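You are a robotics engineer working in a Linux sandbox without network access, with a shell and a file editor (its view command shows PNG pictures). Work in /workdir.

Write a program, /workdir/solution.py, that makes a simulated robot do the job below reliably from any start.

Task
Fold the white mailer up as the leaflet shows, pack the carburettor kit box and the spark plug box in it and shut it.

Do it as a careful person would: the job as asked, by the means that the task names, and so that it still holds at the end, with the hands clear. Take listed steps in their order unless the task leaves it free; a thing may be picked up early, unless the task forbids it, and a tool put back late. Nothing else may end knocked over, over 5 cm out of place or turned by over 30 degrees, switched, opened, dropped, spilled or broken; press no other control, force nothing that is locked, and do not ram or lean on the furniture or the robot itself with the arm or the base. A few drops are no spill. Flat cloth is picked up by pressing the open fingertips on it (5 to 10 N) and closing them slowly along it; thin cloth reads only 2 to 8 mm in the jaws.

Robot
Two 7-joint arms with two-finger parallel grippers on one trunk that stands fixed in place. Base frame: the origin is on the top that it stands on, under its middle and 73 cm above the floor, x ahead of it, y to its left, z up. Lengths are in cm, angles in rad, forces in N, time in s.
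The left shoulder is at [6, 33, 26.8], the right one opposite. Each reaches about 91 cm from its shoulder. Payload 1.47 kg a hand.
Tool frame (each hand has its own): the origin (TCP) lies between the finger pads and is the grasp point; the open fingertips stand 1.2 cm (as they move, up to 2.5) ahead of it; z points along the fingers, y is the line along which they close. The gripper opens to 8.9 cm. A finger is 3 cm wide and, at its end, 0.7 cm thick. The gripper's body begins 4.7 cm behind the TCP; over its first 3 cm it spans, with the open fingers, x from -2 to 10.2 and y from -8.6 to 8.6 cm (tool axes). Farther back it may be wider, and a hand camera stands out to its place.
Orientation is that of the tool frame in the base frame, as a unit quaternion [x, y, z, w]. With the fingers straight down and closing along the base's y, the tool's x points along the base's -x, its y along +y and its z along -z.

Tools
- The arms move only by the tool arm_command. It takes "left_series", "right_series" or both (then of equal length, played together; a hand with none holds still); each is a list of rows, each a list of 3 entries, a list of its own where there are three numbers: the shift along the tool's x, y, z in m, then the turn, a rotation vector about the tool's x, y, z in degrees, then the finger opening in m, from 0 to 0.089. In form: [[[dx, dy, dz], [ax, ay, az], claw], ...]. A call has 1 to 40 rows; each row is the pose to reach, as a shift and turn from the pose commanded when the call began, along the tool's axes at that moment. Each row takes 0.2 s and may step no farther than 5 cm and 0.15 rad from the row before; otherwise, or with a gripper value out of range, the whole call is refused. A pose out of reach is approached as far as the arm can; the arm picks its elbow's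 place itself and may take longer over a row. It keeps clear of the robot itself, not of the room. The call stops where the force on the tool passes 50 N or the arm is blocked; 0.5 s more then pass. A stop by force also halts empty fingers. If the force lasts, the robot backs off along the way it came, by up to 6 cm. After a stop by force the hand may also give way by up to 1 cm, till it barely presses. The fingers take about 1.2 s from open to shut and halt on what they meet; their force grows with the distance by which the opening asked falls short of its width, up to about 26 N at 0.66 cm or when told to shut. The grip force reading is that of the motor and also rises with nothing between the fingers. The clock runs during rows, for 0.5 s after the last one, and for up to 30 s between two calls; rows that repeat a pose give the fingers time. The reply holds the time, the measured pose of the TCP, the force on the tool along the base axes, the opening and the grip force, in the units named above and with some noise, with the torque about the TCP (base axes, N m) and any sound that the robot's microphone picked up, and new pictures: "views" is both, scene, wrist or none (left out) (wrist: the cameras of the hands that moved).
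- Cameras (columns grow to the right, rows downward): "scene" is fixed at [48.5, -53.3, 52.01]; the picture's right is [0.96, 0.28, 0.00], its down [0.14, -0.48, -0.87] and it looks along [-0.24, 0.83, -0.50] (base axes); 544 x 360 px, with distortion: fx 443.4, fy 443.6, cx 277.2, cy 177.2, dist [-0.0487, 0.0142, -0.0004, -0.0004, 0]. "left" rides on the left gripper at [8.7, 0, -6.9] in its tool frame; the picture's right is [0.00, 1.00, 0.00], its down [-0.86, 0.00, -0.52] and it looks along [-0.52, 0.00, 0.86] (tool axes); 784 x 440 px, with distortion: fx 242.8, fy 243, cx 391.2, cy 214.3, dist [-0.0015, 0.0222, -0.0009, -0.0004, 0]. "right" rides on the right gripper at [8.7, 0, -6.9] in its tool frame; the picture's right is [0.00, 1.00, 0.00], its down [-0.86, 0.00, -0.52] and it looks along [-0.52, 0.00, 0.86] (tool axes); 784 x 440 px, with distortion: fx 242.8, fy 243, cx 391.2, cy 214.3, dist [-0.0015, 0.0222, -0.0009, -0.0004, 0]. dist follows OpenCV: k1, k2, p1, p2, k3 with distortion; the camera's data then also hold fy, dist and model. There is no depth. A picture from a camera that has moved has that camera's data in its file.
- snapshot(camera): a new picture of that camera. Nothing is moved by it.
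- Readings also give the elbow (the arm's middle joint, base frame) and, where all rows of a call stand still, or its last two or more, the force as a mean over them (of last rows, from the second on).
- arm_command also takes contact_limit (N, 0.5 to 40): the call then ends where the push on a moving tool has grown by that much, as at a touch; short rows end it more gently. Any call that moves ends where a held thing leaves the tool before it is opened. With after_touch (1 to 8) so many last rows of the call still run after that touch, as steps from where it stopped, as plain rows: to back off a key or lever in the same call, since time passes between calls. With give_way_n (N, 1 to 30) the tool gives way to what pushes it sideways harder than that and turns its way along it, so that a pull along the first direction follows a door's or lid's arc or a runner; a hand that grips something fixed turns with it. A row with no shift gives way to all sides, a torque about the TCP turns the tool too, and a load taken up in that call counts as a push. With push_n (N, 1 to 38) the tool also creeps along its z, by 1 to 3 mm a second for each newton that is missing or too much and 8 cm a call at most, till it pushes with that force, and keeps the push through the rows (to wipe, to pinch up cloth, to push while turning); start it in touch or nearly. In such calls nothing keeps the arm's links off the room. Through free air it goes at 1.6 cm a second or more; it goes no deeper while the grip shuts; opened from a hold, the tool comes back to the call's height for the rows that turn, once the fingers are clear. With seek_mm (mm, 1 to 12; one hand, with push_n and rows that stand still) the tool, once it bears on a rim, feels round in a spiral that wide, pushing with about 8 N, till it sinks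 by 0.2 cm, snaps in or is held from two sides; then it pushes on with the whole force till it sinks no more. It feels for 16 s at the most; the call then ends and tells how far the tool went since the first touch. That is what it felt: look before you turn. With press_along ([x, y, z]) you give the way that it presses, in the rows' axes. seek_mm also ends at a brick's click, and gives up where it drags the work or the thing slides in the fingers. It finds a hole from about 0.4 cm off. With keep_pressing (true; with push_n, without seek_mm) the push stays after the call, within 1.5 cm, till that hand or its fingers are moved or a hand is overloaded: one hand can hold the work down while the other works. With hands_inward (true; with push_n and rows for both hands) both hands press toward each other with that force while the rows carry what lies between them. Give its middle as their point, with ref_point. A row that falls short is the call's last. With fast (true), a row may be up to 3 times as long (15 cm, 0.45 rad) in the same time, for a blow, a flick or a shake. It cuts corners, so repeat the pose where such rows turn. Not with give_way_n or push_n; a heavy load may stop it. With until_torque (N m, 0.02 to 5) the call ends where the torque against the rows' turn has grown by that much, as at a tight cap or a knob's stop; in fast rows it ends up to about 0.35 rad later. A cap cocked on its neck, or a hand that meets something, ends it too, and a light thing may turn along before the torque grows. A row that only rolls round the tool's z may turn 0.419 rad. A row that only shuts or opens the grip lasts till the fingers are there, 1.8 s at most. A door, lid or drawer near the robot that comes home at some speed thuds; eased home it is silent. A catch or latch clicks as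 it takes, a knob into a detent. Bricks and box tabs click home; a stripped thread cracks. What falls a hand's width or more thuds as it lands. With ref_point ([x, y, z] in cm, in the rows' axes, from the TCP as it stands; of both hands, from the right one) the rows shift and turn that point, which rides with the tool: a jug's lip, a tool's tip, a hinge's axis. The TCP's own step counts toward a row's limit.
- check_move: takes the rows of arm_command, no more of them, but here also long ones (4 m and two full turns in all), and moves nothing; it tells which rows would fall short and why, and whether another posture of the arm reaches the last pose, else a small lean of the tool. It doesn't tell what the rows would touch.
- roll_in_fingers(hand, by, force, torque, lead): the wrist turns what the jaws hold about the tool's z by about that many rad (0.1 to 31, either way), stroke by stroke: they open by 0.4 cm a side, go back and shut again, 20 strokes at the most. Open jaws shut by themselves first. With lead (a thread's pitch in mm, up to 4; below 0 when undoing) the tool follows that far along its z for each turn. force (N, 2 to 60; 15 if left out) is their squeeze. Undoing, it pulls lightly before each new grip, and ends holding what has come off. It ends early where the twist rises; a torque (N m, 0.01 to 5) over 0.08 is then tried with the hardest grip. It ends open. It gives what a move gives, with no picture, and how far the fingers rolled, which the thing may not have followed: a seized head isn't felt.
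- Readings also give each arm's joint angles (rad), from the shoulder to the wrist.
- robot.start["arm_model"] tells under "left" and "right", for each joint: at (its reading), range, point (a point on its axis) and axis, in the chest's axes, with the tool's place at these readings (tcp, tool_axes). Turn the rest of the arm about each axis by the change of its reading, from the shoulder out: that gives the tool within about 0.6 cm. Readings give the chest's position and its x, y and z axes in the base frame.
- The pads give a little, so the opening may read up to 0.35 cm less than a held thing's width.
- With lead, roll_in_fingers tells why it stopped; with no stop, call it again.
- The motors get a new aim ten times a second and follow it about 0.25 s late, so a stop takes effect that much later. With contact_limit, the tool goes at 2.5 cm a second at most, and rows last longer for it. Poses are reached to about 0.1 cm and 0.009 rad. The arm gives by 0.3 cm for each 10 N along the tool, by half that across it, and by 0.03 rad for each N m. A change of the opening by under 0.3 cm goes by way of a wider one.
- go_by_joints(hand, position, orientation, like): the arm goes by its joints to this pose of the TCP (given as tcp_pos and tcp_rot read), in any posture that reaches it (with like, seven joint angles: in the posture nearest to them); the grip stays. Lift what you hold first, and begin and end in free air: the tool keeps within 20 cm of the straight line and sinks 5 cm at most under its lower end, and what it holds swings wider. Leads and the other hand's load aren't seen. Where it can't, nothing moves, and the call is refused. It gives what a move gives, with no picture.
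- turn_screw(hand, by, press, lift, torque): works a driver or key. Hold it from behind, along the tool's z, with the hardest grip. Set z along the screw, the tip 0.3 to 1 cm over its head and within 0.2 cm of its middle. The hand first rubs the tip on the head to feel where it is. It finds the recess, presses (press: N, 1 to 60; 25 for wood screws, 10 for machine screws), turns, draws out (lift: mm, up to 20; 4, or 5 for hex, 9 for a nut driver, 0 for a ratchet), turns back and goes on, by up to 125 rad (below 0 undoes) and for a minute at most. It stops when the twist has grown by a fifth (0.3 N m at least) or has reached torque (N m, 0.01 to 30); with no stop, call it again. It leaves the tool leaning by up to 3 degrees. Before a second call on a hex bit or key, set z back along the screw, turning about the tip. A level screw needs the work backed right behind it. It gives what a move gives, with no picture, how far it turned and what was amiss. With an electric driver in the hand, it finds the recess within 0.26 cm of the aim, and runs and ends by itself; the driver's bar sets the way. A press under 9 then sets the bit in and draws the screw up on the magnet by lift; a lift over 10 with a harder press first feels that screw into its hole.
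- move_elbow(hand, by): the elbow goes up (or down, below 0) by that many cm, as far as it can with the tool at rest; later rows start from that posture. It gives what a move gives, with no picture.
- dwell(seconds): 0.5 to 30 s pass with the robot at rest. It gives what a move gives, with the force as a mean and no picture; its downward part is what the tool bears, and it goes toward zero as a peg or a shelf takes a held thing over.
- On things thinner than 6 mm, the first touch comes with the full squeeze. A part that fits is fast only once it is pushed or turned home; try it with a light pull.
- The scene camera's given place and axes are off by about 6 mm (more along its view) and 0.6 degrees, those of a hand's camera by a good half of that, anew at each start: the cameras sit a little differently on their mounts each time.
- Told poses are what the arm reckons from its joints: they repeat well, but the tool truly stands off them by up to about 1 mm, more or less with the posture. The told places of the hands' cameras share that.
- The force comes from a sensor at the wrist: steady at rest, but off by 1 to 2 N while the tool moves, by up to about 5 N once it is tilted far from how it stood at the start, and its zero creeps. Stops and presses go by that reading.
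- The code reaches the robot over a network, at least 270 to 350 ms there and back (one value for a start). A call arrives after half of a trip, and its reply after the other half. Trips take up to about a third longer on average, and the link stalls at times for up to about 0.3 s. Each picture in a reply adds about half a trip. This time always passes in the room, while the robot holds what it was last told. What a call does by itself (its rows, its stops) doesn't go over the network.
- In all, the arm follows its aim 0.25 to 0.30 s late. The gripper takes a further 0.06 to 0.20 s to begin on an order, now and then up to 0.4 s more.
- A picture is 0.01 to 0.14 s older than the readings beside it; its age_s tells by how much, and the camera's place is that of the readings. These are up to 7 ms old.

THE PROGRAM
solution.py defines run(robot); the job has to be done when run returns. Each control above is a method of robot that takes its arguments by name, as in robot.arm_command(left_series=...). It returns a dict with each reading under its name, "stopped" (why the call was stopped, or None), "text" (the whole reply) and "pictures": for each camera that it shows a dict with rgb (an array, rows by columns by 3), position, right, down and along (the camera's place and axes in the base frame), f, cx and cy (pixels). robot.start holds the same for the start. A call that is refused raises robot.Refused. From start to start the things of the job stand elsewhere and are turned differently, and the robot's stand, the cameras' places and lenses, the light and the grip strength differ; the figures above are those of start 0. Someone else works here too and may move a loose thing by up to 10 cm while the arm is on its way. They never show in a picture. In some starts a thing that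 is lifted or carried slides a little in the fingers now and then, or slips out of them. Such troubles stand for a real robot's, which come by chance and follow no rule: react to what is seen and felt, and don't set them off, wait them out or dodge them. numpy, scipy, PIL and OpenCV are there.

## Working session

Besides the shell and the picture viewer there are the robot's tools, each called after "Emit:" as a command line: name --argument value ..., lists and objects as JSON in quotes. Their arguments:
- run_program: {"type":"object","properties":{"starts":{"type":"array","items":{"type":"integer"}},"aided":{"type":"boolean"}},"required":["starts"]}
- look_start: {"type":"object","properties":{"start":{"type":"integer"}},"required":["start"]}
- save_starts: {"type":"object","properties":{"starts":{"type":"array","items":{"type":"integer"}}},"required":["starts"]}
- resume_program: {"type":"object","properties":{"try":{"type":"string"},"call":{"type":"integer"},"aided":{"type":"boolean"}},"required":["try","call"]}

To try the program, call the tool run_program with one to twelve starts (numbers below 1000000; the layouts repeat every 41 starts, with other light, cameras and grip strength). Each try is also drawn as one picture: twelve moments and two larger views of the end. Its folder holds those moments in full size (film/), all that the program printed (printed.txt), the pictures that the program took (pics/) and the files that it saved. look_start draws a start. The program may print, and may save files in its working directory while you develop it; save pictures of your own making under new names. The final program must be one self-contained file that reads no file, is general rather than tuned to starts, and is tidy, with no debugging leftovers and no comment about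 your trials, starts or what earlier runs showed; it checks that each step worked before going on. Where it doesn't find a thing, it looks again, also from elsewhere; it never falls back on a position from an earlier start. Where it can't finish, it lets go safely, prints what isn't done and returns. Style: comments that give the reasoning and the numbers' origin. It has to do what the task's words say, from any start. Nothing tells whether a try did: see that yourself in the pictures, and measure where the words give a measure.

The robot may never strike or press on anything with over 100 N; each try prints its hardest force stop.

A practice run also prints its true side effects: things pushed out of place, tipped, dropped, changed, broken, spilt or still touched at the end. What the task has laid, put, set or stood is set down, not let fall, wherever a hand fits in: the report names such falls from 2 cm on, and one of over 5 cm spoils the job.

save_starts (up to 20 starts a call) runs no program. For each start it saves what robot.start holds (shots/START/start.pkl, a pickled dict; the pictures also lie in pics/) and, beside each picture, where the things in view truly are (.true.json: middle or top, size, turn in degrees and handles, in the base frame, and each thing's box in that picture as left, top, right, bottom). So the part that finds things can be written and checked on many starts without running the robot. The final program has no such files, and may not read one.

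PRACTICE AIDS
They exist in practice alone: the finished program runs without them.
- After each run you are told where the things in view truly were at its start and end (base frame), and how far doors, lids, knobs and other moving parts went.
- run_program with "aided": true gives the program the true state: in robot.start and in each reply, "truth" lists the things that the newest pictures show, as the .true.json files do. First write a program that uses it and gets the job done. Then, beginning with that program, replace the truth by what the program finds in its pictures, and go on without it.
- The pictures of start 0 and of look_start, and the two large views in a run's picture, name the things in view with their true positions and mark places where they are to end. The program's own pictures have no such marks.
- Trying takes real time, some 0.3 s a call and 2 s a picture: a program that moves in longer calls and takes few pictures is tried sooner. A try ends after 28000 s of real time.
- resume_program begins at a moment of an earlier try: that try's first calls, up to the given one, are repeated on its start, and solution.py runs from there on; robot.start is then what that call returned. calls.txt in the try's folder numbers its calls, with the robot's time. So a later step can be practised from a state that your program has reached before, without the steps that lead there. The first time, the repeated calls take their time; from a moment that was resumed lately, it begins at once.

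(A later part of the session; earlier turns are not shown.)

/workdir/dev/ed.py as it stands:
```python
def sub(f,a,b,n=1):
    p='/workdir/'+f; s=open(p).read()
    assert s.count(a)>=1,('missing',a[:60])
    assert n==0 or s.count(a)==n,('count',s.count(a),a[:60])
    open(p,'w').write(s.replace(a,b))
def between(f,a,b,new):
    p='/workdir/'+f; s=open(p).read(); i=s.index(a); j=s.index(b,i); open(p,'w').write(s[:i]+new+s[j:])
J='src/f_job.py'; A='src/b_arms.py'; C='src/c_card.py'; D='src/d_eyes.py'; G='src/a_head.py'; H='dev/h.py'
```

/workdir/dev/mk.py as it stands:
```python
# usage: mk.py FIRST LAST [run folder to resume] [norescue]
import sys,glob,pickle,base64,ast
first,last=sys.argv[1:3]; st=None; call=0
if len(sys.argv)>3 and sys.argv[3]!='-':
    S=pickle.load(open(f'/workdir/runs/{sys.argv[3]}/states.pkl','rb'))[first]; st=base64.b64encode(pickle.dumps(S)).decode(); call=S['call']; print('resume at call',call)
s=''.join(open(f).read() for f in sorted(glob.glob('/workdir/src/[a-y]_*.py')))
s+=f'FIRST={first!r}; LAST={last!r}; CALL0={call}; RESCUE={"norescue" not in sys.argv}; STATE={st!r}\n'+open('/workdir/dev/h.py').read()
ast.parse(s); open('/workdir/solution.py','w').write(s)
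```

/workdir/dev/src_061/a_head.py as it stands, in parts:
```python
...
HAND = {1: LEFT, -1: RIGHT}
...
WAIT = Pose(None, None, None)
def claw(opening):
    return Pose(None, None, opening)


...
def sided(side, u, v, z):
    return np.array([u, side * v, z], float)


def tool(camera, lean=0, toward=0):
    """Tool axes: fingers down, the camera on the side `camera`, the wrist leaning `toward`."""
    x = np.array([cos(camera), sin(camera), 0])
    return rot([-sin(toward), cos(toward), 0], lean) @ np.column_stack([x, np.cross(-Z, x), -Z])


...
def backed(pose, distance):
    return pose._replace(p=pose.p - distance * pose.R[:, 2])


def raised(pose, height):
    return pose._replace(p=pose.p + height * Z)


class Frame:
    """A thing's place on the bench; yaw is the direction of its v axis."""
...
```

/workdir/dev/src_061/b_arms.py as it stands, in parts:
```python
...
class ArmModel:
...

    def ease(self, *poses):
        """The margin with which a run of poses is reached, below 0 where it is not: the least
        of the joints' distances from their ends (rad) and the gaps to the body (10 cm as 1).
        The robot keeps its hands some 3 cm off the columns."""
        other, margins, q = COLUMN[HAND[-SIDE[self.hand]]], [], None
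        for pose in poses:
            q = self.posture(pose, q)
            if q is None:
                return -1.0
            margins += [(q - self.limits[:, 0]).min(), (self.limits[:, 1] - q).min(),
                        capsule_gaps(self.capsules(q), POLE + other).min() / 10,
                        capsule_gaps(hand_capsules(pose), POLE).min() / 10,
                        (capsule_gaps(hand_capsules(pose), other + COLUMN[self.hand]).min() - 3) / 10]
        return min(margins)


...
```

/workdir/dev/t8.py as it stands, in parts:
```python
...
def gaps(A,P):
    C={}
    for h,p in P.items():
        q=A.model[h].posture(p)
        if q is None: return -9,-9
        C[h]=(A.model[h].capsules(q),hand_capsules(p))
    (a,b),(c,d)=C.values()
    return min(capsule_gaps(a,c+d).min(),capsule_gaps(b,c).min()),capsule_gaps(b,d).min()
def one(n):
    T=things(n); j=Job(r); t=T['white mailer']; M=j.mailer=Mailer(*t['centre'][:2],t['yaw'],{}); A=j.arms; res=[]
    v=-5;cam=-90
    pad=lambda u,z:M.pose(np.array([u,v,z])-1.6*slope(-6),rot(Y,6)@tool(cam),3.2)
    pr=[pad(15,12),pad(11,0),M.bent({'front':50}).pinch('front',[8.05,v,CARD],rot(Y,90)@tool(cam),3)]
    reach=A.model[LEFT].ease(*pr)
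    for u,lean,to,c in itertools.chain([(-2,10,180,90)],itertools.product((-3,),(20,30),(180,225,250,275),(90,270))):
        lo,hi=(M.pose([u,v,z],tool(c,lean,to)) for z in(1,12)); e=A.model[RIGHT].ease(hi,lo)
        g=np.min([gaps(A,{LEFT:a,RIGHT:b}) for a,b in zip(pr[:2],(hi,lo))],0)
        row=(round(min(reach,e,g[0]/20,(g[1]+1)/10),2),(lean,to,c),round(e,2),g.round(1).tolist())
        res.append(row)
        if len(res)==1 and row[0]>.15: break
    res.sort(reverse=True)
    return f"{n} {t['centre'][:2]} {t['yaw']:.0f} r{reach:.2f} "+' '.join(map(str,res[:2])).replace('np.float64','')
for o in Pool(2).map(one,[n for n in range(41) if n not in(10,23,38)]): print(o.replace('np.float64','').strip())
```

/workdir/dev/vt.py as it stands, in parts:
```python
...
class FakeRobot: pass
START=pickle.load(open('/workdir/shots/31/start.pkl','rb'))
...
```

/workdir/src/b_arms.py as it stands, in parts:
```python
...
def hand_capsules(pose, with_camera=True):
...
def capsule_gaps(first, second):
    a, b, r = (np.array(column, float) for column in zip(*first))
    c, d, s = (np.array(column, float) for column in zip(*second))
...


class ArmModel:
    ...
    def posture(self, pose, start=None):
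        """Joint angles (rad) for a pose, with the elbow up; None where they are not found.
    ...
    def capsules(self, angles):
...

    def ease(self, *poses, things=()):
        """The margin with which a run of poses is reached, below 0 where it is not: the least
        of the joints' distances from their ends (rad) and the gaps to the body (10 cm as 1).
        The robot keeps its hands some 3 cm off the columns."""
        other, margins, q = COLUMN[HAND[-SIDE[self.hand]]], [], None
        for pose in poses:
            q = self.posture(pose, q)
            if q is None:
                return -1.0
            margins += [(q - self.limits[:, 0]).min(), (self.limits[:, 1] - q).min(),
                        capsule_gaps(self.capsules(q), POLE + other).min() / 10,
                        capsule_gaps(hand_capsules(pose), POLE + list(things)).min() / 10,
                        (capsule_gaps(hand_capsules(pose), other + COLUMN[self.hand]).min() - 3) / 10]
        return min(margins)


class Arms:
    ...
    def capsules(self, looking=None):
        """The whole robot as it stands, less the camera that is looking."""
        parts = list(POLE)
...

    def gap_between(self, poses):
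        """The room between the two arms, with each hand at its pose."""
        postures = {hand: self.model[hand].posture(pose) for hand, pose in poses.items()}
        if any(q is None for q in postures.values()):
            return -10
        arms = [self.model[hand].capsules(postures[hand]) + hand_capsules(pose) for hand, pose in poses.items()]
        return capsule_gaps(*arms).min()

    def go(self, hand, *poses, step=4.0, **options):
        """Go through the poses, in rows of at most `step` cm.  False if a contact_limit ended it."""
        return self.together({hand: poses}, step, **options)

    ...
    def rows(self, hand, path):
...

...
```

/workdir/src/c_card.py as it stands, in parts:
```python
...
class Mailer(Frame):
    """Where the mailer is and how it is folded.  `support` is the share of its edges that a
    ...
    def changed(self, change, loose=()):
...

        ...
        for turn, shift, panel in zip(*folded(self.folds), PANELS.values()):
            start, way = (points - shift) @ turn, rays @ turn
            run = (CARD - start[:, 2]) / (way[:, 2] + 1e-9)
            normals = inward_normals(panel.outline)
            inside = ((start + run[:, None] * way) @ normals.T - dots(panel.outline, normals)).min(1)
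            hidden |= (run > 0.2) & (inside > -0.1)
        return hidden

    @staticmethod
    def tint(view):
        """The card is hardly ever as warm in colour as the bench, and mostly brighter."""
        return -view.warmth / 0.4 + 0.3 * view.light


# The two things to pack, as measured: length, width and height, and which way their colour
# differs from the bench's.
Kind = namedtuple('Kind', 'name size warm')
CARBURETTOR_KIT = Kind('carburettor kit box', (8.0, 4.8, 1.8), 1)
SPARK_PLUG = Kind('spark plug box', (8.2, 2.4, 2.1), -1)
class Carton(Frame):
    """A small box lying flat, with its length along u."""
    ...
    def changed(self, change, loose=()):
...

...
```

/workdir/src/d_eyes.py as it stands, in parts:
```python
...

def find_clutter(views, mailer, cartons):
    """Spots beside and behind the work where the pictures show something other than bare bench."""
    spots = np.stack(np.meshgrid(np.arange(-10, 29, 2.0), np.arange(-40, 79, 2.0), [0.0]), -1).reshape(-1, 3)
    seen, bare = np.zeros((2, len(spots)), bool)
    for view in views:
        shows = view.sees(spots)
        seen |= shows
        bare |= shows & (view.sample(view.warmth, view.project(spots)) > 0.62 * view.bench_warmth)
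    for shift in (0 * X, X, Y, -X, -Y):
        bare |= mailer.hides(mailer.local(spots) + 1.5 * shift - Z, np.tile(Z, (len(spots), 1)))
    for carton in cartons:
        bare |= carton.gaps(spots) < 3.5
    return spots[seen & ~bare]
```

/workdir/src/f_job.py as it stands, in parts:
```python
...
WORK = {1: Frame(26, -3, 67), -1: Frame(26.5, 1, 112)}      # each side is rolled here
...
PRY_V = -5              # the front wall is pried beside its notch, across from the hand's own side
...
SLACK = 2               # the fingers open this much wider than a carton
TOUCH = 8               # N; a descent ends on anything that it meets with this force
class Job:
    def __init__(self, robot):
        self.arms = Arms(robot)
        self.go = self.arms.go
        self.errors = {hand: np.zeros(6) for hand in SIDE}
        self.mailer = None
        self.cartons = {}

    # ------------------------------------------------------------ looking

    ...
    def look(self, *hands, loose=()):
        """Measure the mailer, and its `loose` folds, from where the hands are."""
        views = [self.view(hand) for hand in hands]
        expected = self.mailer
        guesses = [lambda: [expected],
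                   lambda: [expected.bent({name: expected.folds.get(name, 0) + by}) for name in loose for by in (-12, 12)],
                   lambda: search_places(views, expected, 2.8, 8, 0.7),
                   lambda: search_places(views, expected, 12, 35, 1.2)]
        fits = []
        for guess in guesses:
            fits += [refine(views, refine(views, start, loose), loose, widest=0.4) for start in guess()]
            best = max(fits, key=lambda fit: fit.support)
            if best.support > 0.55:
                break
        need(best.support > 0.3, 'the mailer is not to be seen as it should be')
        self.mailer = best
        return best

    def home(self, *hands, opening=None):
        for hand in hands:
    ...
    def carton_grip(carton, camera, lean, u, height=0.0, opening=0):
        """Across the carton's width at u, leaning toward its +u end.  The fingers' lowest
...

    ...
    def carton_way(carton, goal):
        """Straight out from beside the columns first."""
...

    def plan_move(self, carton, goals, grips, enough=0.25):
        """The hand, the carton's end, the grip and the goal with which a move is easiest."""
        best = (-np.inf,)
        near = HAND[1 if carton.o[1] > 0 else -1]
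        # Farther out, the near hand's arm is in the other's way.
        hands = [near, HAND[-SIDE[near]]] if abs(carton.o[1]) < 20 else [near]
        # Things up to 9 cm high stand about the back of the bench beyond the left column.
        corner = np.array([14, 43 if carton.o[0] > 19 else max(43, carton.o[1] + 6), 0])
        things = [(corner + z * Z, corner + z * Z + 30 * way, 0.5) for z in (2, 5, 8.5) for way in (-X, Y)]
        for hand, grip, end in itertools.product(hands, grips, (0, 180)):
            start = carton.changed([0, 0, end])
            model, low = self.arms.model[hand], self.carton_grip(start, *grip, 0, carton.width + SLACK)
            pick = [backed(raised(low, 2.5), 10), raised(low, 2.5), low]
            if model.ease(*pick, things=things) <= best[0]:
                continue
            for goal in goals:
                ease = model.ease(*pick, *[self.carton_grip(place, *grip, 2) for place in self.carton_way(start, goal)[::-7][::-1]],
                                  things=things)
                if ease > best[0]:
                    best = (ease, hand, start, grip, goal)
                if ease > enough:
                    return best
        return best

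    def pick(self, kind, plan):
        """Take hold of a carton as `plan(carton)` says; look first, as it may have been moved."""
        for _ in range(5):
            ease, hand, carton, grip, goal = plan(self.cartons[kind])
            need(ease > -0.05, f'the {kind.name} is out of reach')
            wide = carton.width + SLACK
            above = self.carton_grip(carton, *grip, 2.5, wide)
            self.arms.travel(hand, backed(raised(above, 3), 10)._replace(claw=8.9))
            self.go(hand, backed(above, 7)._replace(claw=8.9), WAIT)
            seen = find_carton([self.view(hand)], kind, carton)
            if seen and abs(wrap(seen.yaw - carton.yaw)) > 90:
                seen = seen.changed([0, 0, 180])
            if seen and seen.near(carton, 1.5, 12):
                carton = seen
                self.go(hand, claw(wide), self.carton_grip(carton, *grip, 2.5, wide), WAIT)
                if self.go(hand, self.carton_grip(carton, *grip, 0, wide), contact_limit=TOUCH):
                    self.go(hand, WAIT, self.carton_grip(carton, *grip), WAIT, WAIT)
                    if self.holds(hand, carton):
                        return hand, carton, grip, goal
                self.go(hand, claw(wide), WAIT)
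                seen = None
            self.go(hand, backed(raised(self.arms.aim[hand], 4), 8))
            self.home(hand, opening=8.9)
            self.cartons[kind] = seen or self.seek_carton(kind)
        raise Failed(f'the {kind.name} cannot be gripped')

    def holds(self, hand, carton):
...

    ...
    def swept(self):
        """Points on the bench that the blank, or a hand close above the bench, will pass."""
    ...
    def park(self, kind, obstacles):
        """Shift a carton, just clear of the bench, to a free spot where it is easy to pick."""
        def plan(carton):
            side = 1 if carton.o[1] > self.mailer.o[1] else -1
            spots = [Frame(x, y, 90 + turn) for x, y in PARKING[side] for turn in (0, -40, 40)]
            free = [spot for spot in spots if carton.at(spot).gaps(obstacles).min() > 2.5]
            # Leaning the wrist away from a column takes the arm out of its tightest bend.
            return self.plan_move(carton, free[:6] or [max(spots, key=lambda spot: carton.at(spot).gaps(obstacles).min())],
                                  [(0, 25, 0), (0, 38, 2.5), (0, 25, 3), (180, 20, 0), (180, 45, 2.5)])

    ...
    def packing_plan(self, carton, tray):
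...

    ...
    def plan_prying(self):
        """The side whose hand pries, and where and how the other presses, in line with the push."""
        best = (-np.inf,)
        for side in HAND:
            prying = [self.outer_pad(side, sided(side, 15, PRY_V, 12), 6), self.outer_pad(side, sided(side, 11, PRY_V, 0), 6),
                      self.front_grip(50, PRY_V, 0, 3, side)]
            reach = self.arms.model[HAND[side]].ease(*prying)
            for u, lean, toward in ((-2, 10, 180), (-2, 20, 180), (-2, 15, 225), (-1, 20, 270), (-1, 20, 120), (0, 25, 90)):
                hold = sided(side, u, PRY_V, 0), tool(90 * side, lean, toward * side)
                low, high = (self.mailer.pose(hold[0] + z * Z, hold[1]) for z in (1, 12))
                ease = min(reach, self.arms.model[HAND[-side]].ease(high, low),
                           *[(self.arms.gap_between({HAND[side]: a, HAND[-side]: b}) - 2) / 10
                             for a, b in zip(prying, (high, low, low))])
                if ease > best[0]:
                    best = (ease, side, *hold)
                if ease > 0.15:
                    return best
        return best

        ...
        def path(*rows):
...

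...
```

```bash
cd /workdir/dev; cat > x.py <<'E'
from ed import *
# prying plan
between(A,"    def gap_between(self, poses):","    def go(self, hand",'''    def gap_between(self, poses):
        """The room between each arm's links and the other arm and hand, with the hands at these poses."""
        postures = {hand: self.model[hand].posture(pose) for hand, pose in poses.items()}
        if any(q is None for q in postures.values()):
            return -10
        (links, hand), (other_links, other_hand) = ((self.model[name].capsules(postures[name]), hand_capsules(pose))
                                                    for name, pose in poses.items())
        return min(capsule_gaps(links, other_links + other_hand).min(), capsule_gaps(hand, other_links).min())

''')
between(J,"            for u, lean, toward in ((-2, 10, 180)","                if ease > best[0]:\n                    best = (ease, side",'''            for (lean, toward), camera in itertools.product(((10, 180), (20, 180), (20, 225), (30, 225), (30, 250), (30, 275),
                                                             (20, 275), (20, 100)), (90, 270)):
                hold = sided(side, -2.5, PRY_V, 0), tool(camera * side, lean, toward * side)
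                low, high = (self.mailer.pose(hold[0] + z * Z, hold[1]) for z in (1, 12))
                ease = min(reach, self.arms.model[HAND[-side]].ease(high, low),
                           *[self.arms.gap_between({HAND[side]: a, HAND[-side]: b}) / 25 for a, b in zip(prying, (high, low, low))])
''')
# soft prior
between(J,"        # Things up to 9 cm high stand","        return best\n\n    def pick",'''        # Things up to 9 cm high stand about the back of the bench beyond the left column, so
        # the hand keeps as far from there as the arm's ease allows.
        corner = np.array([14, max(43, carton.o[1] + 4), 0])
        things = [(corner + z * Z - shift, corner + z * Z - shift + 30 * way, 0.5)
                  for z in (3, 8.5) for way, across in ((-X, -Y), (Y, X)) for shift in (0 * X, 5 * across, 10 * across)]
        for hand, grip, end in itertools.product(hands, grips, (0, 180)):
            start = carton.changed([0, 0, end])
            model, low = self.arms.model[hand], self.carton_grip(start, *grip, 0, carton.width + SLACK)
            pick = [backed(raised(low, 2.5), 10), raised(low, 2.5), low]
            room = 0.15 + min(capsule_gaps(hand_capsules(pose), things).min() for pose in pick) / 40
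            if min(room, model.ease(*pick)) <= best[0]:
                continue
            for goal in goals:
                ease = min(room, model.ease(*pick, *[self.carton_grip(place, *grip, 2) for place in self.carton_way(start, goal)[::-7][::-1]]))
                if ease > best[0]:
                    best = (ease, hand, start, grip, goal)
                if ease > enough:
                    return best
''')
sub(A,"def ease(self, *poses, things=()):","def ease(self, *poses):"); sub(A,"POLE + list(things)","POLE")
s=open('/workdir/src/d_eyes.py').read(); open('/workdir/src/d_eyes.py','w').write(s[:s.index('\n\ndef find_clutter')])
E
python x.py; tail -3 ../src/d_eyes.py; python - <<'E'
import sys; sys.path.insert(0,'/workdir/dev')
from lay import things
for n in (0,30,10,23,38):
    for k,t in things(n).items():
        if not k.startswith(('white','carb','spark')): print(n,t)
E
cat > t3.py <<'E'
exec(open('/workdir/dev/vt.py').read()); exec(open('/workdir/src/f_job.py').read())
sys.path.insert(0,'/workdir/dev'); from lay import things
r=FakeRobot(); r.start=START
from multiprocessing import Pool
def basket_gap(j,T,p):
    b=[t for k,t in T.items() if k.startswith('washi')]
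    if not b: return 99
    c=np.array([*b[0]['centre'][:2],0]); _,hand,carton,grip,goal=p
    low=j.carton_grip(carton,*grip,0,carton.width+SLACK); g=99
    for pose in [backed(raised(low,5.5),10)._replace(claw=8.9),backed(raised(low,2.5),7)._replace(claw=8.9),raised(low,2.5),low]+[j.carton_grip(pl,*grip,.9)._replace(claw=carton.width) for pl in j.carton_way(carton,goal)[:8]]:
        for a,e,rad in hand_capsules(pose):
            P=np.linspace(a,e,8)-c; d=np.abs(P-[0,0,4.25])-[11.5,15,4.25]
            g=min(g,(np.linalg.norm(np.maximum(d,0),axis=1)+np.minimum(d.max(1),0)).min()-rad)
    return g
def one(n):
    T=things(n); j=Job(r); t=T['white mailer']; j.mailer=Mailer(*t['centre'][:2],t['yaw'],{}); t0=time.time()
    e,side,hold,axes=j.plan_prying(); out=f"{n} {t['centre'][:2]} {t['yaw']:.0f} pry {HAND[side][0]} {e:.2f} {(-axes[:2,2]).round(1)}"
    for k in(CARBURETTOR_KIT,SPARK_PLUG):
        if k.name not in T: continue
        t=T[k.name]; c=Carton(*t['centre'][:2],t['yaw']+90,k); t0=time.time()
        p=j.packing_plan(c,WORK[-1]); g=c.gaps(j.swept()).min(); out+=f' | {k.name[:4]} {np.round(c.o[:2])} '
        if g>1.5 and p[0]>.15: out+=f'direct {p[0]:.2f}'
        else:
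            j.cartons[k]=c
            class S(Exception): pass
            def pick(kind,plan): raise S(plan(c))
            j.pick=pick
            try: j.park(k,j.swept())
            except S as x: p=x.args[0]; out+=f'park {p[1][0]} {p[0]:.2f} {p[3]} y{p[4].o[1]:.0f}'
        if k.warm>0 and (g:=basket_gap(j,T,p))<8: out+=f' B{g:.1f}'
    return out
for o in Pool(2).map(one,[int(a) for a in sys.argv[1:]] or range(41)): print(o)
E
time python t3.py
```

```text
                if guess is expected and carton.support > 0.8:
                    return carton
    return max(found, key=lambda entry: entry[0])[1] if found else None
0 {'name': 'blue t-shirt', 'centre': [1.7, 80.3, 4.8], 'corners': [[10.2, 70.2, 0.6], [8.1, 87.8, 6.5], [-7.3, 87.4, 0.7], [-4.7, 65.5, 1.1]], 'top_z': 14.8, 'own_corners': [[-7.7, 79.4, 0.8], [2.8, 82.2, 0.6], [-6.3, 67.4, 1.6], [-5.2, 86.2, 0.5]], 'lies_open': 0.12, 'neck': [12.7, 77.0, 0.9], 'box': [337, 3, 536, 186]}
0 {'name': 'washing basket', 'centre': [2.5, 78.0, 4.3], 'size': [30.0, 23.0, 8.5], 'yaw': 90.0, 'tilt': 0, 'foot_top_z': [0.0, 8.5], 'box': [294, -28, 600, 194]}
30 {'name': 'blue t-shirt', 'centre': [-8.3, 80.3, 4.8], 'corners': [[0.2, 70.2, 0.6], [-1.9, 87.8, 6.5], [-17.3, 87.4, 0.7], [-14.7, 65.5, 1.1]], 'top_z': 14.8, 'own_corners': [[-17.7, 79.4, 0.8], [-7.2, 82.2, 0.6], [-16.3, 67.4, 1.6], [-15.2, 86.2, 0.5]], 'lies_open': 0.12, 'neck': [2.7, 77.0, 0.9], 'box': [328, -55, 566, 105]}
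30 {'name': 'washing basket', 'centre': [-7.5, 78.0, 4.3], 'size': [30.0, 23.0, 8.5], 'yaw': 90.0, 'tilt': 0, 'foot_top_z': [0.0, 8.5], 'box': [277, -60, 615, 121]}
10 {'name': 'leaflet', 'centre': [51.9, 5.0, 13.3], 'size': [42.0, 19.3, 26.5], 'yaw': -85.0, 'tilt': 0, 'foot_top_z': [0.0, 26.5], 'box': [104, 164, 475, 397]}
10 {'name': 'grease tin', 'centre': [67.0, -39.0, 3.1], 'size': [8.4, 8.4, 6.2], 'yaw': -90.0, 'tilt': 0, 'foot_top_z': [0.0, 6.2], 'box': [114, 261, 164, 313]}
23 {'name': 'leaflet', 'centre': [52.3, 22.4, 13.3], 'size': [42.0, 19.3, 26.5], 'yaw': -99.0, 'tilt': 0, 'foot_top_z': [0.0, 26.5], 'box': [-265, 265, 240, 585]}
23 {'name': 'grease tin', 'centre': [67.0, -19.0, 3.1], 'size': [8.4, 8.4, 6.2], 'yaw': -90.0, 'tilt': 0, 'foot_top_z': [0.0, 6.2]}
23 {'name': 'blue tray', 'centre': [29.5, 104.0, 1.8], 'size': [31.0, 31.0, 3.5], 'yaw': -90.0, 'tilt': 0, 'foot_top_z': [0.0, 3.5], 'box': [498, 69, 965, 324]}
38 {'name': 'leaflet', 'centre': [52.1, 15.8, 13.3], 'size': [42.0, 19.3, 26.5], 'yaw': -99.0, 'tilt': 0, 'foot_top_z': [0.0, 26.5], 'box': [-254, 274, 250, 557]}
38 {'name': 'grease tin', 'centre': [67.0, -19.0, 3.1], 'size': [8.4, 8.4, 6.2], 'yaw': -90.0, 'tilt': 0, 'foot_top_z': [0.0, 6.2]}
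0 [24.9, 16.9] 79 pry l 0.21 [-0.3  0. ] | carb [ 8. 48.] park l 0.11 (180, 45, 2.5) y50 B6.1 | spar [33. -6.] park r 0.32 (0, 25, 0) y-34
1 [26.4, 7.4] 118 pry l 0.24 [-0.2  0. ] | carb [23. 39.] park l 0.18 (0, 38, 2.5) y38 | spar [ 24. -28.] park r 0.33 (0, 38, 2.5) y-34
2 [26.8, 2.5] 100 pry l 0.20 [-0.2  0. ] | carb [21. 33.] park l 0.23 (0, 38, 2.5) y38 | spar [ 30. -39.] direct 0.49
3 [20.8, 11.8] 103 pry l 0.18 [-0.2  0. ] | carb [29. 39.] direct 0.45 | spar [ 19. -27.] park r 0.44 (0, 38, 2.5) y-34
4 [28.1, 12.8] 70 pry l 0.15 [-0.3  0. ] | carb [26. 45.] direct 0.34 | spar [ 20. -16.] park r 0.34 (0, 25, 0) y-34
5 [27.7, 17.8] 76 pry l 0.15 [-0.3  0. ] | carb [29. 47.] direct 0.33 | spar [ 16. -20.] park r 0.16 (0, 38, 2.5) y-34
6 [15.7, -2.4] 89 pry l 0.16 [-0.2  0. ] | carb [17. 30.] park l 0.03 (180, 45, 2.5) y38 | spar [ 22. -38.] park r 0.27 (0, 38, 2.5) y-34
7 [21.2, 17.7] 113 pry l 0.17 [-0.2  0. ] | carb [ 6. 47.] park l 0.08 (0, 25, 0) y44 B4.5 | spar [ 27. -19.] park r 0.39 (0, 25, 0) y-34
8 [22.2, 23.9] 71 pry l 0.20 [-0.2 -0.2] | carb [15. 54.] park l 0.08 (0, 25, 0) y56 B-0.2 | spar [27. -8.] park r 0.39 (0, 25, 0) y-34
9 [25.4, 5.2] 100 pry l 0.19 [-0.2  0. ] | carb [25. 39.] park l 0.29 (0, 38, 2.5) y38 | spar [  7. -18.] park r 0.22 (0, 25, 0) y-34
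10 [14.8, -1.2] -80 pry r 0.01 [-0.2 -0. ] | carb [ 21. -32.] direct 0.19 | spar [23. 43.] direct 0.31
11 [21.6, 22.6] 117 pry l 0.22 [-0.3  0. ] | carb [14. 57.] direct 0.15 B1.6 | spar [ 15. -15.] park r 0.28 (0, 25, 0) y-34
12 [25.7, 4.9] 93 pry l 0.16 [-0.2  0. ] | carb [25. 33.] park l 0.34 (0, 25, 0) y38 | spar [ 17. -29.] park r 0.03 (180, 45, 2.5) y-34
13 [30.9, 1.8] 87 pry l 0.28 [-0.3  0. ] | carb [17. 24.] park l 0.38 (0, 38, 2.5) y38 | spar [ 11. -17.] park l 0.43 (0, 38, 2.5) y-34
14 [28.6, 19.9] 74 pry l 0.20 [-0.2 -0.2] | carb [ 5. 50.] park l 0.08 (0, 25, 0) y50 B4.0 | spar [ 18. -10.] park r 0.39 (0, 25, 0) y-34
15 [30.8, 9.9] 103 pry l 0.32 [-0.3  0. ] | carb [23. 38.] park l 0.25 (0, 38, 2.5) y38 | spar [ 20. -34.] direct 0.16
16 [14.6, 13.4] 119 pry l 0.25 [-0.2  0. ] | carb [22. 46.] direct 0.30 | spar [ 22. -26.] park r 0.26 (0, 25, 0) y-34
17 [26.6, -1.1] 62 pry l 0.19 [-0.2 -0.2] | carb [31. 38.] direct 0.54 | spar [ 32. -24.] park r 0.27 (0, 25, 0) y-34
18 [25.1, 11.5] 105 pry l 0.17 [-0.2  0. ] | carb [23. 40.] park l 0.27 (0, 38, 2.5) y44
19 [20.1, 5.8] 69 pry l 0.18 [ 0.  -0.3] | carb [19. 30.] park l 0.20 (0, 38, 2.5) y38 | spar [ 21. -26.] park r 0.26 (0, 25, 0) y-34
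20 [21.0, 15.8] 100 pry l 0.31 [-0.3  0. ] | carb [32. 57.] direct 0.49 | spar [  6. -19.] direct 0.16
21 [21.6, 7.7] 111 pry l 0.23 [-0.2  0. ] | carb [23. 40.] direct 0.27 | spar [ 12. -22.] park r 0.05 (0, 25, 0) y-34
22 [22.2, 12.2] 86 pry l 0.27 [-0.3  0. ] | carb [14. 50.] park l 0.14 (0, 25, 3) y44 B5.9
23 [9.6, 15.1] -82 pry l -0.13 [-0.2  0. ] | carb [27. -2.] park r 0.39 (0, 25, 0) y-34 | spar [ 6. 66.] park l 0.19 (180, 45, 2.5) y44
24 [23.2, 19.5] 55 pry l 0.15 [-0.2 -0.5] | carb [25. 45.] park l 0.26 (0, 25, 0) y50 B5.1 | spar [ 10. -20.] park r 0.43 (0, 38, 2.5) y-34
25 [22.6, 16.9] 121 pry l 0.19 [-0.2  0. ] | carb [18. 48.] direct 0.16 | spar [23. -9.] park r 0.39 (0, 25, 0) y-34
26 [26.2, 21.4] 64 pry l 0.16 [-0.2 -0.2] | carb [16. 46.] park l 0.12 (0, 25, 3) y50 B-2.4 | spar [ 17. -21.] park r 0.14 (0, 38, 2.5) y-34
27 [25.7, 6.8] 129 pry l 0.28 [-0.2  0. ] | carb [20. 35.] direct 0.18 | spar [ 16. -27.] park r 0.01 (180, 45, 2.5) y-34
28 [20.3, 9.1] 122 pry l 0.26 [-0.2  0. ] | carb [24. 30.] park l 0.28 (0, 38, 2.5) y38 | spar [ 20. -22.] park r 0.31 (0, 25, 0) y-34
29 [19.4, -3.2] 91 pry l 0.17 [-0.2  0. ] | carb [29. 37.] direct 0.33 | spar [ 34. -21.] park r 0.39 (0, 25, 0) y-34
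30 [20.0, 26.6] 103 pry l 0.23 [-0.2 -0.5] | carb [ 4. 54.] park l 0.08 (0, 25, 0) y56 B0.5 | spar [ 18. -15.] park r 0.26 (0, 25, 0) y-34
31 [23.3, 5.2] 119 pry l 0.26 [-0.2  0. ] | carb [17. 38.] park l 0.02 (180, 45, 2.5) y38 | spar [ 26. -34.] direct 0.17
32 [22.5, 28.1] 71 pry l 0.19 [-0.2 -0.5] | carb [21. 55.] park l 0.27 (0, 38, 2.5) y56 | spar [15. -1.] park l 0.27 (0, 25, 0) y-34
33 [21.5, 17.9] 82 pry l 0.22 [-0.3  0. ] | carb [20. 54.] park l 0.12 (180, 45, 2.5) y50 B7.4 | spar [ 20. -19.] park r 0.30 (0, 25, 0) y-34
34 [20.3, 24.3] 104 pry l 0.19 [-0.2 -0.2] | carb [21. 59.] park l 0.13 (0, 25, 0) y50 B3.4 | spar [ 12. -10.] park r 0.18 (0, 25, 0) y-34
35 [15.6, 7.8] 62 pry r 0.15 [-0.1 -0.3] | carb [18. 49.] park l 0.10 (0, 25, 0) y38 B0.4 | spar [ 19. -28.] park r 0.28 (0, 38, 2.5) y-34
36 [29.7, 3.6] 105 pry l 0.20 [-0.2  0. ] | carb [14. 23.] park l 0.40 (0, 38, 2.5) y38 | spar [ 16. -26.] park r -0.00 (0, 25, 3) y-34
37 [22.7, 13.4] 82 pry l 0.25 [-0.3  0. ] | carb [28. 46.] direct 0.37 | spar [ 12. -19.] park r 0.43 (0, 38, 2.5) y-34
38 [15.4, 14.7] -61 pry l -0.02 [-0.2  0. ] | carb [13. -8.] park r 0.31 (0, 25, 0) y-34 | spar [14. 61.] park l 0.09 (0, 25, 0) y44
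39 [20.9, 6.9] 88 pry l 0.15 [-0.2  0. ] | carb [35. 35.] direct 0.61 | spar [ 26. -22.] park r 0.35 (0, 25, 0) y-34
40 [20.3, 5.5] 62 pry r 0.20 [0.  0.5] | carb [19. 33.] park l 0.05 (180, 45, 2.5) y38 | spar [ 18. -21.] park r 0.27 (0, 25, 0) y-34
real	0m32.623s
user	1m2.074s
sys	0m0.100s
```

```bash
cd /workdir/dev; cat > t9.py <<'E'
s=open('/workdir/dev/t3.py').read(); exec(s[:s.index('def one')])
def one(a):
    n,k=a; T=things(n); j=Job(r); t=T[k.name]; c=Carton(*t['centre'][:2],t['yaw']+90,k); rows=[]
    hand=HAND[1 if c.o[1]>0 else -1]
    for end in(0,90,180,270):
        kk=k if end%180==0 else k._replace(size=(k.size[1],k.size[0],k.size[2]))
        s=Carton(*c.o[:2],c.yaw+end,kk)
        for grip in ([(0,25,0),(0,38,2.5),(0,25,3),(180,20,0),(180,45,2.5),(0,12,0),(0,12,-2.5),(0,25,-2.5),(0,38,-2.5),(0,50,2.5),(180,30,-2.5)] if end%180==0 else [(0,25,0),(0,40,0)]):
            low=j.carton_grip(s,*grip,0,min(8.9,s.width+SLACK)); e=j.arms.model[hand].ease(backed(raised(low,2.5),10),raised(low,2.5),low)
            g=basket_gap(j,T,(0,hand,s,grip,Frame(26,s.o[1],s.yaw))) if k.warm>0 else 99
            rows.append((round(min(e,g/20),2),end,grip,round(e,2),round(g,1)))
    rows.sort(reverse=True)
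    return f"{n} {np.round(c.o[:2])} {t['yaw']:.0f}\n  E "+' '.join(str(x[1:]) for x in rows if x[1]%180)[:70*2].replace('np.float64','')+'\n  C '+' '.join(map(str,[x[1:] for x in rows if x[1]%180==0][:3])).replace('np.float64','')
for o in Pool(2).map(one,[(n,CARBURETTOR_KIT) for n in(8,26,30,35,11,7,14,6,31,40,33,34)]+[(n,SPARK_PLUG) for n in(12,21,27,36)]): print(o.replace('((','(').replace('))',')'))
E
python t9.py
```

```text
8 [15. 54.] -94
  E (90, (0, 40, 0), (0.46), (2.5) (90, (0, 25, 0), (0.29), (2.4) (270, (0, 25, 0), (0.08), 
  C (180, (180, 20, 0), (0.07), (1.5) (180, (180, 30, -2.5), (0.04), (1.4) (180, (0, 25, 0), (0.47), (-0.2)
26 [16. 46.] 65
  E (270, (0, 40, 0), (0.19), (3.4) (270, (0, 25, 0), (0.05), (3.2) (90, (0, 40, 0), (-0.09)
  C (0, (0, 25, -2.5), (0.16), (1.5) (0, (0, 12, 0), (0.04), (1.1) (0, (180, 20, 0), (0.0), (0.1)
30 [ 4. 54.] -136
  E (270, (0, 25, 0), (0.34), (-1.8) (270, (0, 40, 0), (0.56), (-2.4) (90, (0, 40, 0), (-0.5
  C (180, (0, 25, -2.5), (0.24), (2.2) (180, (180, 30, -2.5), (0.24), (1.8) (180, (0, 12, 0), (0.14), (1.6)
35 [18. 49.] -85
  E (90, (0, 40, 0), (0.48), (7.3) (90, (0, 25, 0), (0.28), (7.1) (270, (0, 40, 0), (-0.2), 
  C (180, (0, 12, -2.5), (0.05), (0.8) (180, (180, 30, -2.5), (0.17), (0.5) (180, (0, 25, -2.5), (0.23), (0.6)
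11 [14. 57.] -40
  E (90, (0, 25, 0), (0.53), (-2.3) (90, (0, 40, 0), (0.77), (-3.2) (270, (0, 40, 0), -1.0, 
  C (0, (0, 50, 2.5), (0.32), (5.4) (0, (180, 45, 2.5), (0.25), (5.3) (0, (0, 38, 2.5), (0.23), (5.2)
7 [ 6. 47.] 47
  E (90, (0, 40, 0), (0.13), (2.3) (90, (0, 25, 0), (0.09), (5.3) (270, (0, 40, 0), (-0.62),
  C (0, (0, 38, 2.5), (0.39), (2.9) (0, (0, 25, 3), (0.21), (3.0) (0, (0, 25, 0), (0.12), (4.5)
14 [ 5. 50.] -151
  E (270, (0, 25, 0), (0.24), (0.2) (270, (0, 40, 0), (0.47), (-0.5) (90, (0, 40, 0), -1.0, 
  C (180, (0, 38, -2.5), (0.23), (4.5) (180, (180, 30, -2.5), (0.13), (4.9) (180, (0, 25, 3), (0.21), (2.5)
6 [17. 30.] -77
  E (90, (0, 40, 0), (0.04), 99) (90, (0, 25, 0), (0.0), 99) (270, (0, 40, 0), -1.0, 99) (270, (0, 25, 0), (-1.64)
  C (0, (0, 50, 2.5), (0.04), 99) (0, (180, 45, 2.5), (0.03), 99) (0, (0, 25, 3), (0.02), 99)
31 [17. 38.] -52
  E (90, (0, 40, 0), (0.2), (6.0) (90, (0, 25, 0), (0.09), (4.8) (270, (0, 25, 0), (-1.69), 
  C (0, (0, 50, 2.5), (0.03), (14.7) (0, (180, 45, 2.5), (0.02), (14.7) (0, (0, 38, 2.5), (0.01), (14.5)
40 [19. 33.] 99
  E (270, (0, 40, 0), (0.28), (12.9) (270, (0, 25, 0), (0.12), (12.2) (90, (0, 40, 0), (-2.0
  C (180, (180, 45, 2.5), (0.05), (22.2) (180, (0, 50, 2.5), (0.05), (22.3) (180, (0, 38, 2.5), (0.03), (22.1)
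33 [20. 54.] -68
  E (90, (0, 40, 0), (0.7), (7.3) (90, (0, 25, 0), (0.48), (7.1) (270, (0, 40, 0), (-0.16), 
  C (180, (0, 12, -2.5), (0.2), (3.8) (0, (0, 50, 2.5), (0.15), (7.4) (180, (0, 25, -2.5), (0.36), (2.6)
34 [21. 59.] 94
  E (270, (0, 40, 0), (0.78), (10.4) (270, (0, 25, 0), (0.59), (10.2) (90, (0, 25, 0), (0.23
  C (180, (0, 12, 0), (0.18), (3.8) (180, (0, 12, -2.5), (0.25), (3.6) (0, (0, 25, -2.5), (0.6), (3.6)
12 [ 17. -29.] -62
  E (90, (0, 40, 0), (0.23), 99) (90, (0, 25, 0), (0.09), 99) (270, (0, 40, 0), -1.0, 99) (270, (0, 25, 0), (-2.65
  C (0, (180, 45, 2.5), (0.03), 99) (0, (0, 50, 2.5), (0.03), 99) (0, (0, 38, 2.5), (0.03), 99)
21 [ 12. -22.] 116
  E (270, (0, 40, 0), (0.1), 99) (270, (0, 25, 0), (0.06), 99) (90, (0, 40, 0), -1.0, 99) (90, (0, 25, 0), -1.0, 99)
  C (0, (0, 25, 0), (0.05), 99) (0, (180, 20, 0), (-0.02), 99) (0, (180, 30, -2.5), (-0.04), 99)
27 [ 16. -27.] -57
  E (90, (0, 40, 0), (0.27), 99) (90, (0, 25, 0), (0.09), 99) (270, (0, 40, 0), (-2.22), 99) (270, (0, 25, 0), np.
  C (0, (180, 45, 2.5), (0.01), 99) (0, (0, 50, 2.5), (0.01), 99) (0, (0, 38, 2.5), (0.01), 99)
36 [ 16. -26.] -64
  E (90, (0, 40, 0), (0.26), 99) (90, (0, 25, 0), (0.1), 99) (270, (0, 40, 0), -1.0, 99) (270, (0, 25, 0), (-2.7),
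  C (180, (0, 25, 3), (-0.0), 99) (0, (0, 50, 2.5), (-0.04), 99) (180, (0, 38, 2.5), (-0.05), 99)
```

```bash
cd /workdir/dev; cat > x.py <<'E'
from ed import *
between(J,"        # Things up to 9 cm high stand","        for hand, grip, end in",'')
sub(J,"room = 0.15 + min(capsule_gaps(hand_capsules(pose), things).min() for pose in pick) / 40","room = 0.13 + min(self.clear_of_clutter(pose, carton) for pose in pick) / 25")
sub(J,"    def plan_move(self",'''    @staticmethod
    def clear_of_clutter(pose, carton):
        """Things up to 9 cm high stand about the back of the bench (x < 14) beyond the left
        column (y > 43), though not within some 7 cm of a carton's middle.  This is how far a
        hand keeps from where they could be."""
        corners = np.array([[14, max(43, carton.o[1] + 7), 9], [min(14, carton.o[0] - 8), 43, 9]])
        return min(((end - corners) * [1, -1, 1]).max(1).min() - radius for *ends, radius in hand_capsules(pose) for end in ends)

    def plan_move(self''')
sub(J,"[(0, 25, 0), (0, 38, 2.5), (0, 25, 3), (180, 20, 0), (180, 45, 2.5)]","[(0, 25, 0), (0, 38, 2.5), (0, 25, 3), (0, 25, -2.5), (0, 12, 0), (180, 20, 0), (180, 45, 2.5)]")
E
python x.py; python t3.py 0 7 8 11 14 16 22 24 25 26 30 31 32 33 34 35 40 3 4 | cut -d'|' -f1,2 | cut -d' ' -f1,10-
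```

```text
0 0. ] | carb [ 8. 48.] park l 0.11 (180, 45, 2.5) y50 B6.1 
7 0. ] | carb [ 6. 47.] park l 0.06 (0, 25, 0) y44 B4.5 
8 | carb [15. 54.] park l 0.11 (0, 12, 0) y56 B-0.2 
11 0. ] | carb [14. 57.] direct 0.15 B1.6 
14 | carb [ 5. 50.] park l 0.07 (0, 25, -2.5) y50 B5.2 
16 0. ] | carb [22. 46.] direct 0.33 
22 0. ] | carb [14. 50.] park l 0.17 (0, 38, 2.5) y44 B5.8
24 | carb [25. 45.] park l 0.32 (0, 25, 0) y50 B5.1 
25 0. ] | carb [18. 48.] direct 0.22 
26 | carb [16. 46.] park l 0.11 (0, 25, -2.5) y50 B1.5 
30 | carb [ 4. 54.] park l 0.08 (180, 20, 0) y56 B0.9 
31 0. ] | carb [17. 38.] park l 0.02 (180, 45, 2.5) y38 
32 | carb [21. 55.] park l 0.27 (0, 38, 2.5) y56 
33 0. ] | carb [20. 54.] park l 0.12 (180, 45, 2.5) y50 B7.4 
34 | carb [21. 59.] park l 0.12 (0, 12, 0) y50 B3.8 
35 | carb [18. 49.] park l 0.11 (0, 12, 0) y38 B0.5 
40 0.5] | carb [19. 33.] park l 0.05 (180, 45, 2.5) y38 
3 0. ] | carb [29. 39.] direct 0.47 
4 0. ] | carb [26. 45.] direct 0.36 
```

```bash
cd /workdir/dev; cat > x.py <<'E'
from ed import *
sub(J,"""        self.cartons = {}
""","""        self.cartons = {}
        self.blocked = []       # grips on the way to which a hand met something
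""")
sub(J,"""            pick = [backed(raised(low, 2.5), 10), raised(low, 2.5), low]
""","""            pick = [backed(raised(low, 2.5), 10), raised(low, 2.5), low]
            if any(np.linalg.norm(low.p - pose.p) < 1 and np.abs(low.R - pose.R).max() < 0.1 for pose in self.blocked):
                continue
""")
between(J,"                self.go(hand, claw(wide), self.carton_grip(carton, *grip, 2.5, wide), WAIT)","                self.go(hand, claw(wide), WAIT)\n                seen = None",'''                low = self.carton_grip(carton, *grip, 0, wide)
                self.go(hand, claw(wide), WAIT, WAIT)
                if self.go(hand, raised(low, 2.5), low, contact_limit=TOUCH):
                    self.go(hand, WAIT, self.carton_grip(carton, *grip), WAIT, WAIT)
                    if self.holds(hand, carton):
                        return hand, carton, grip, goal
                else:
                    self.blocked.append(low)
''')
E
python x.py; cd ..; python dev/mk.py survey shut_lid - norescue
```

```text
(no output)
```

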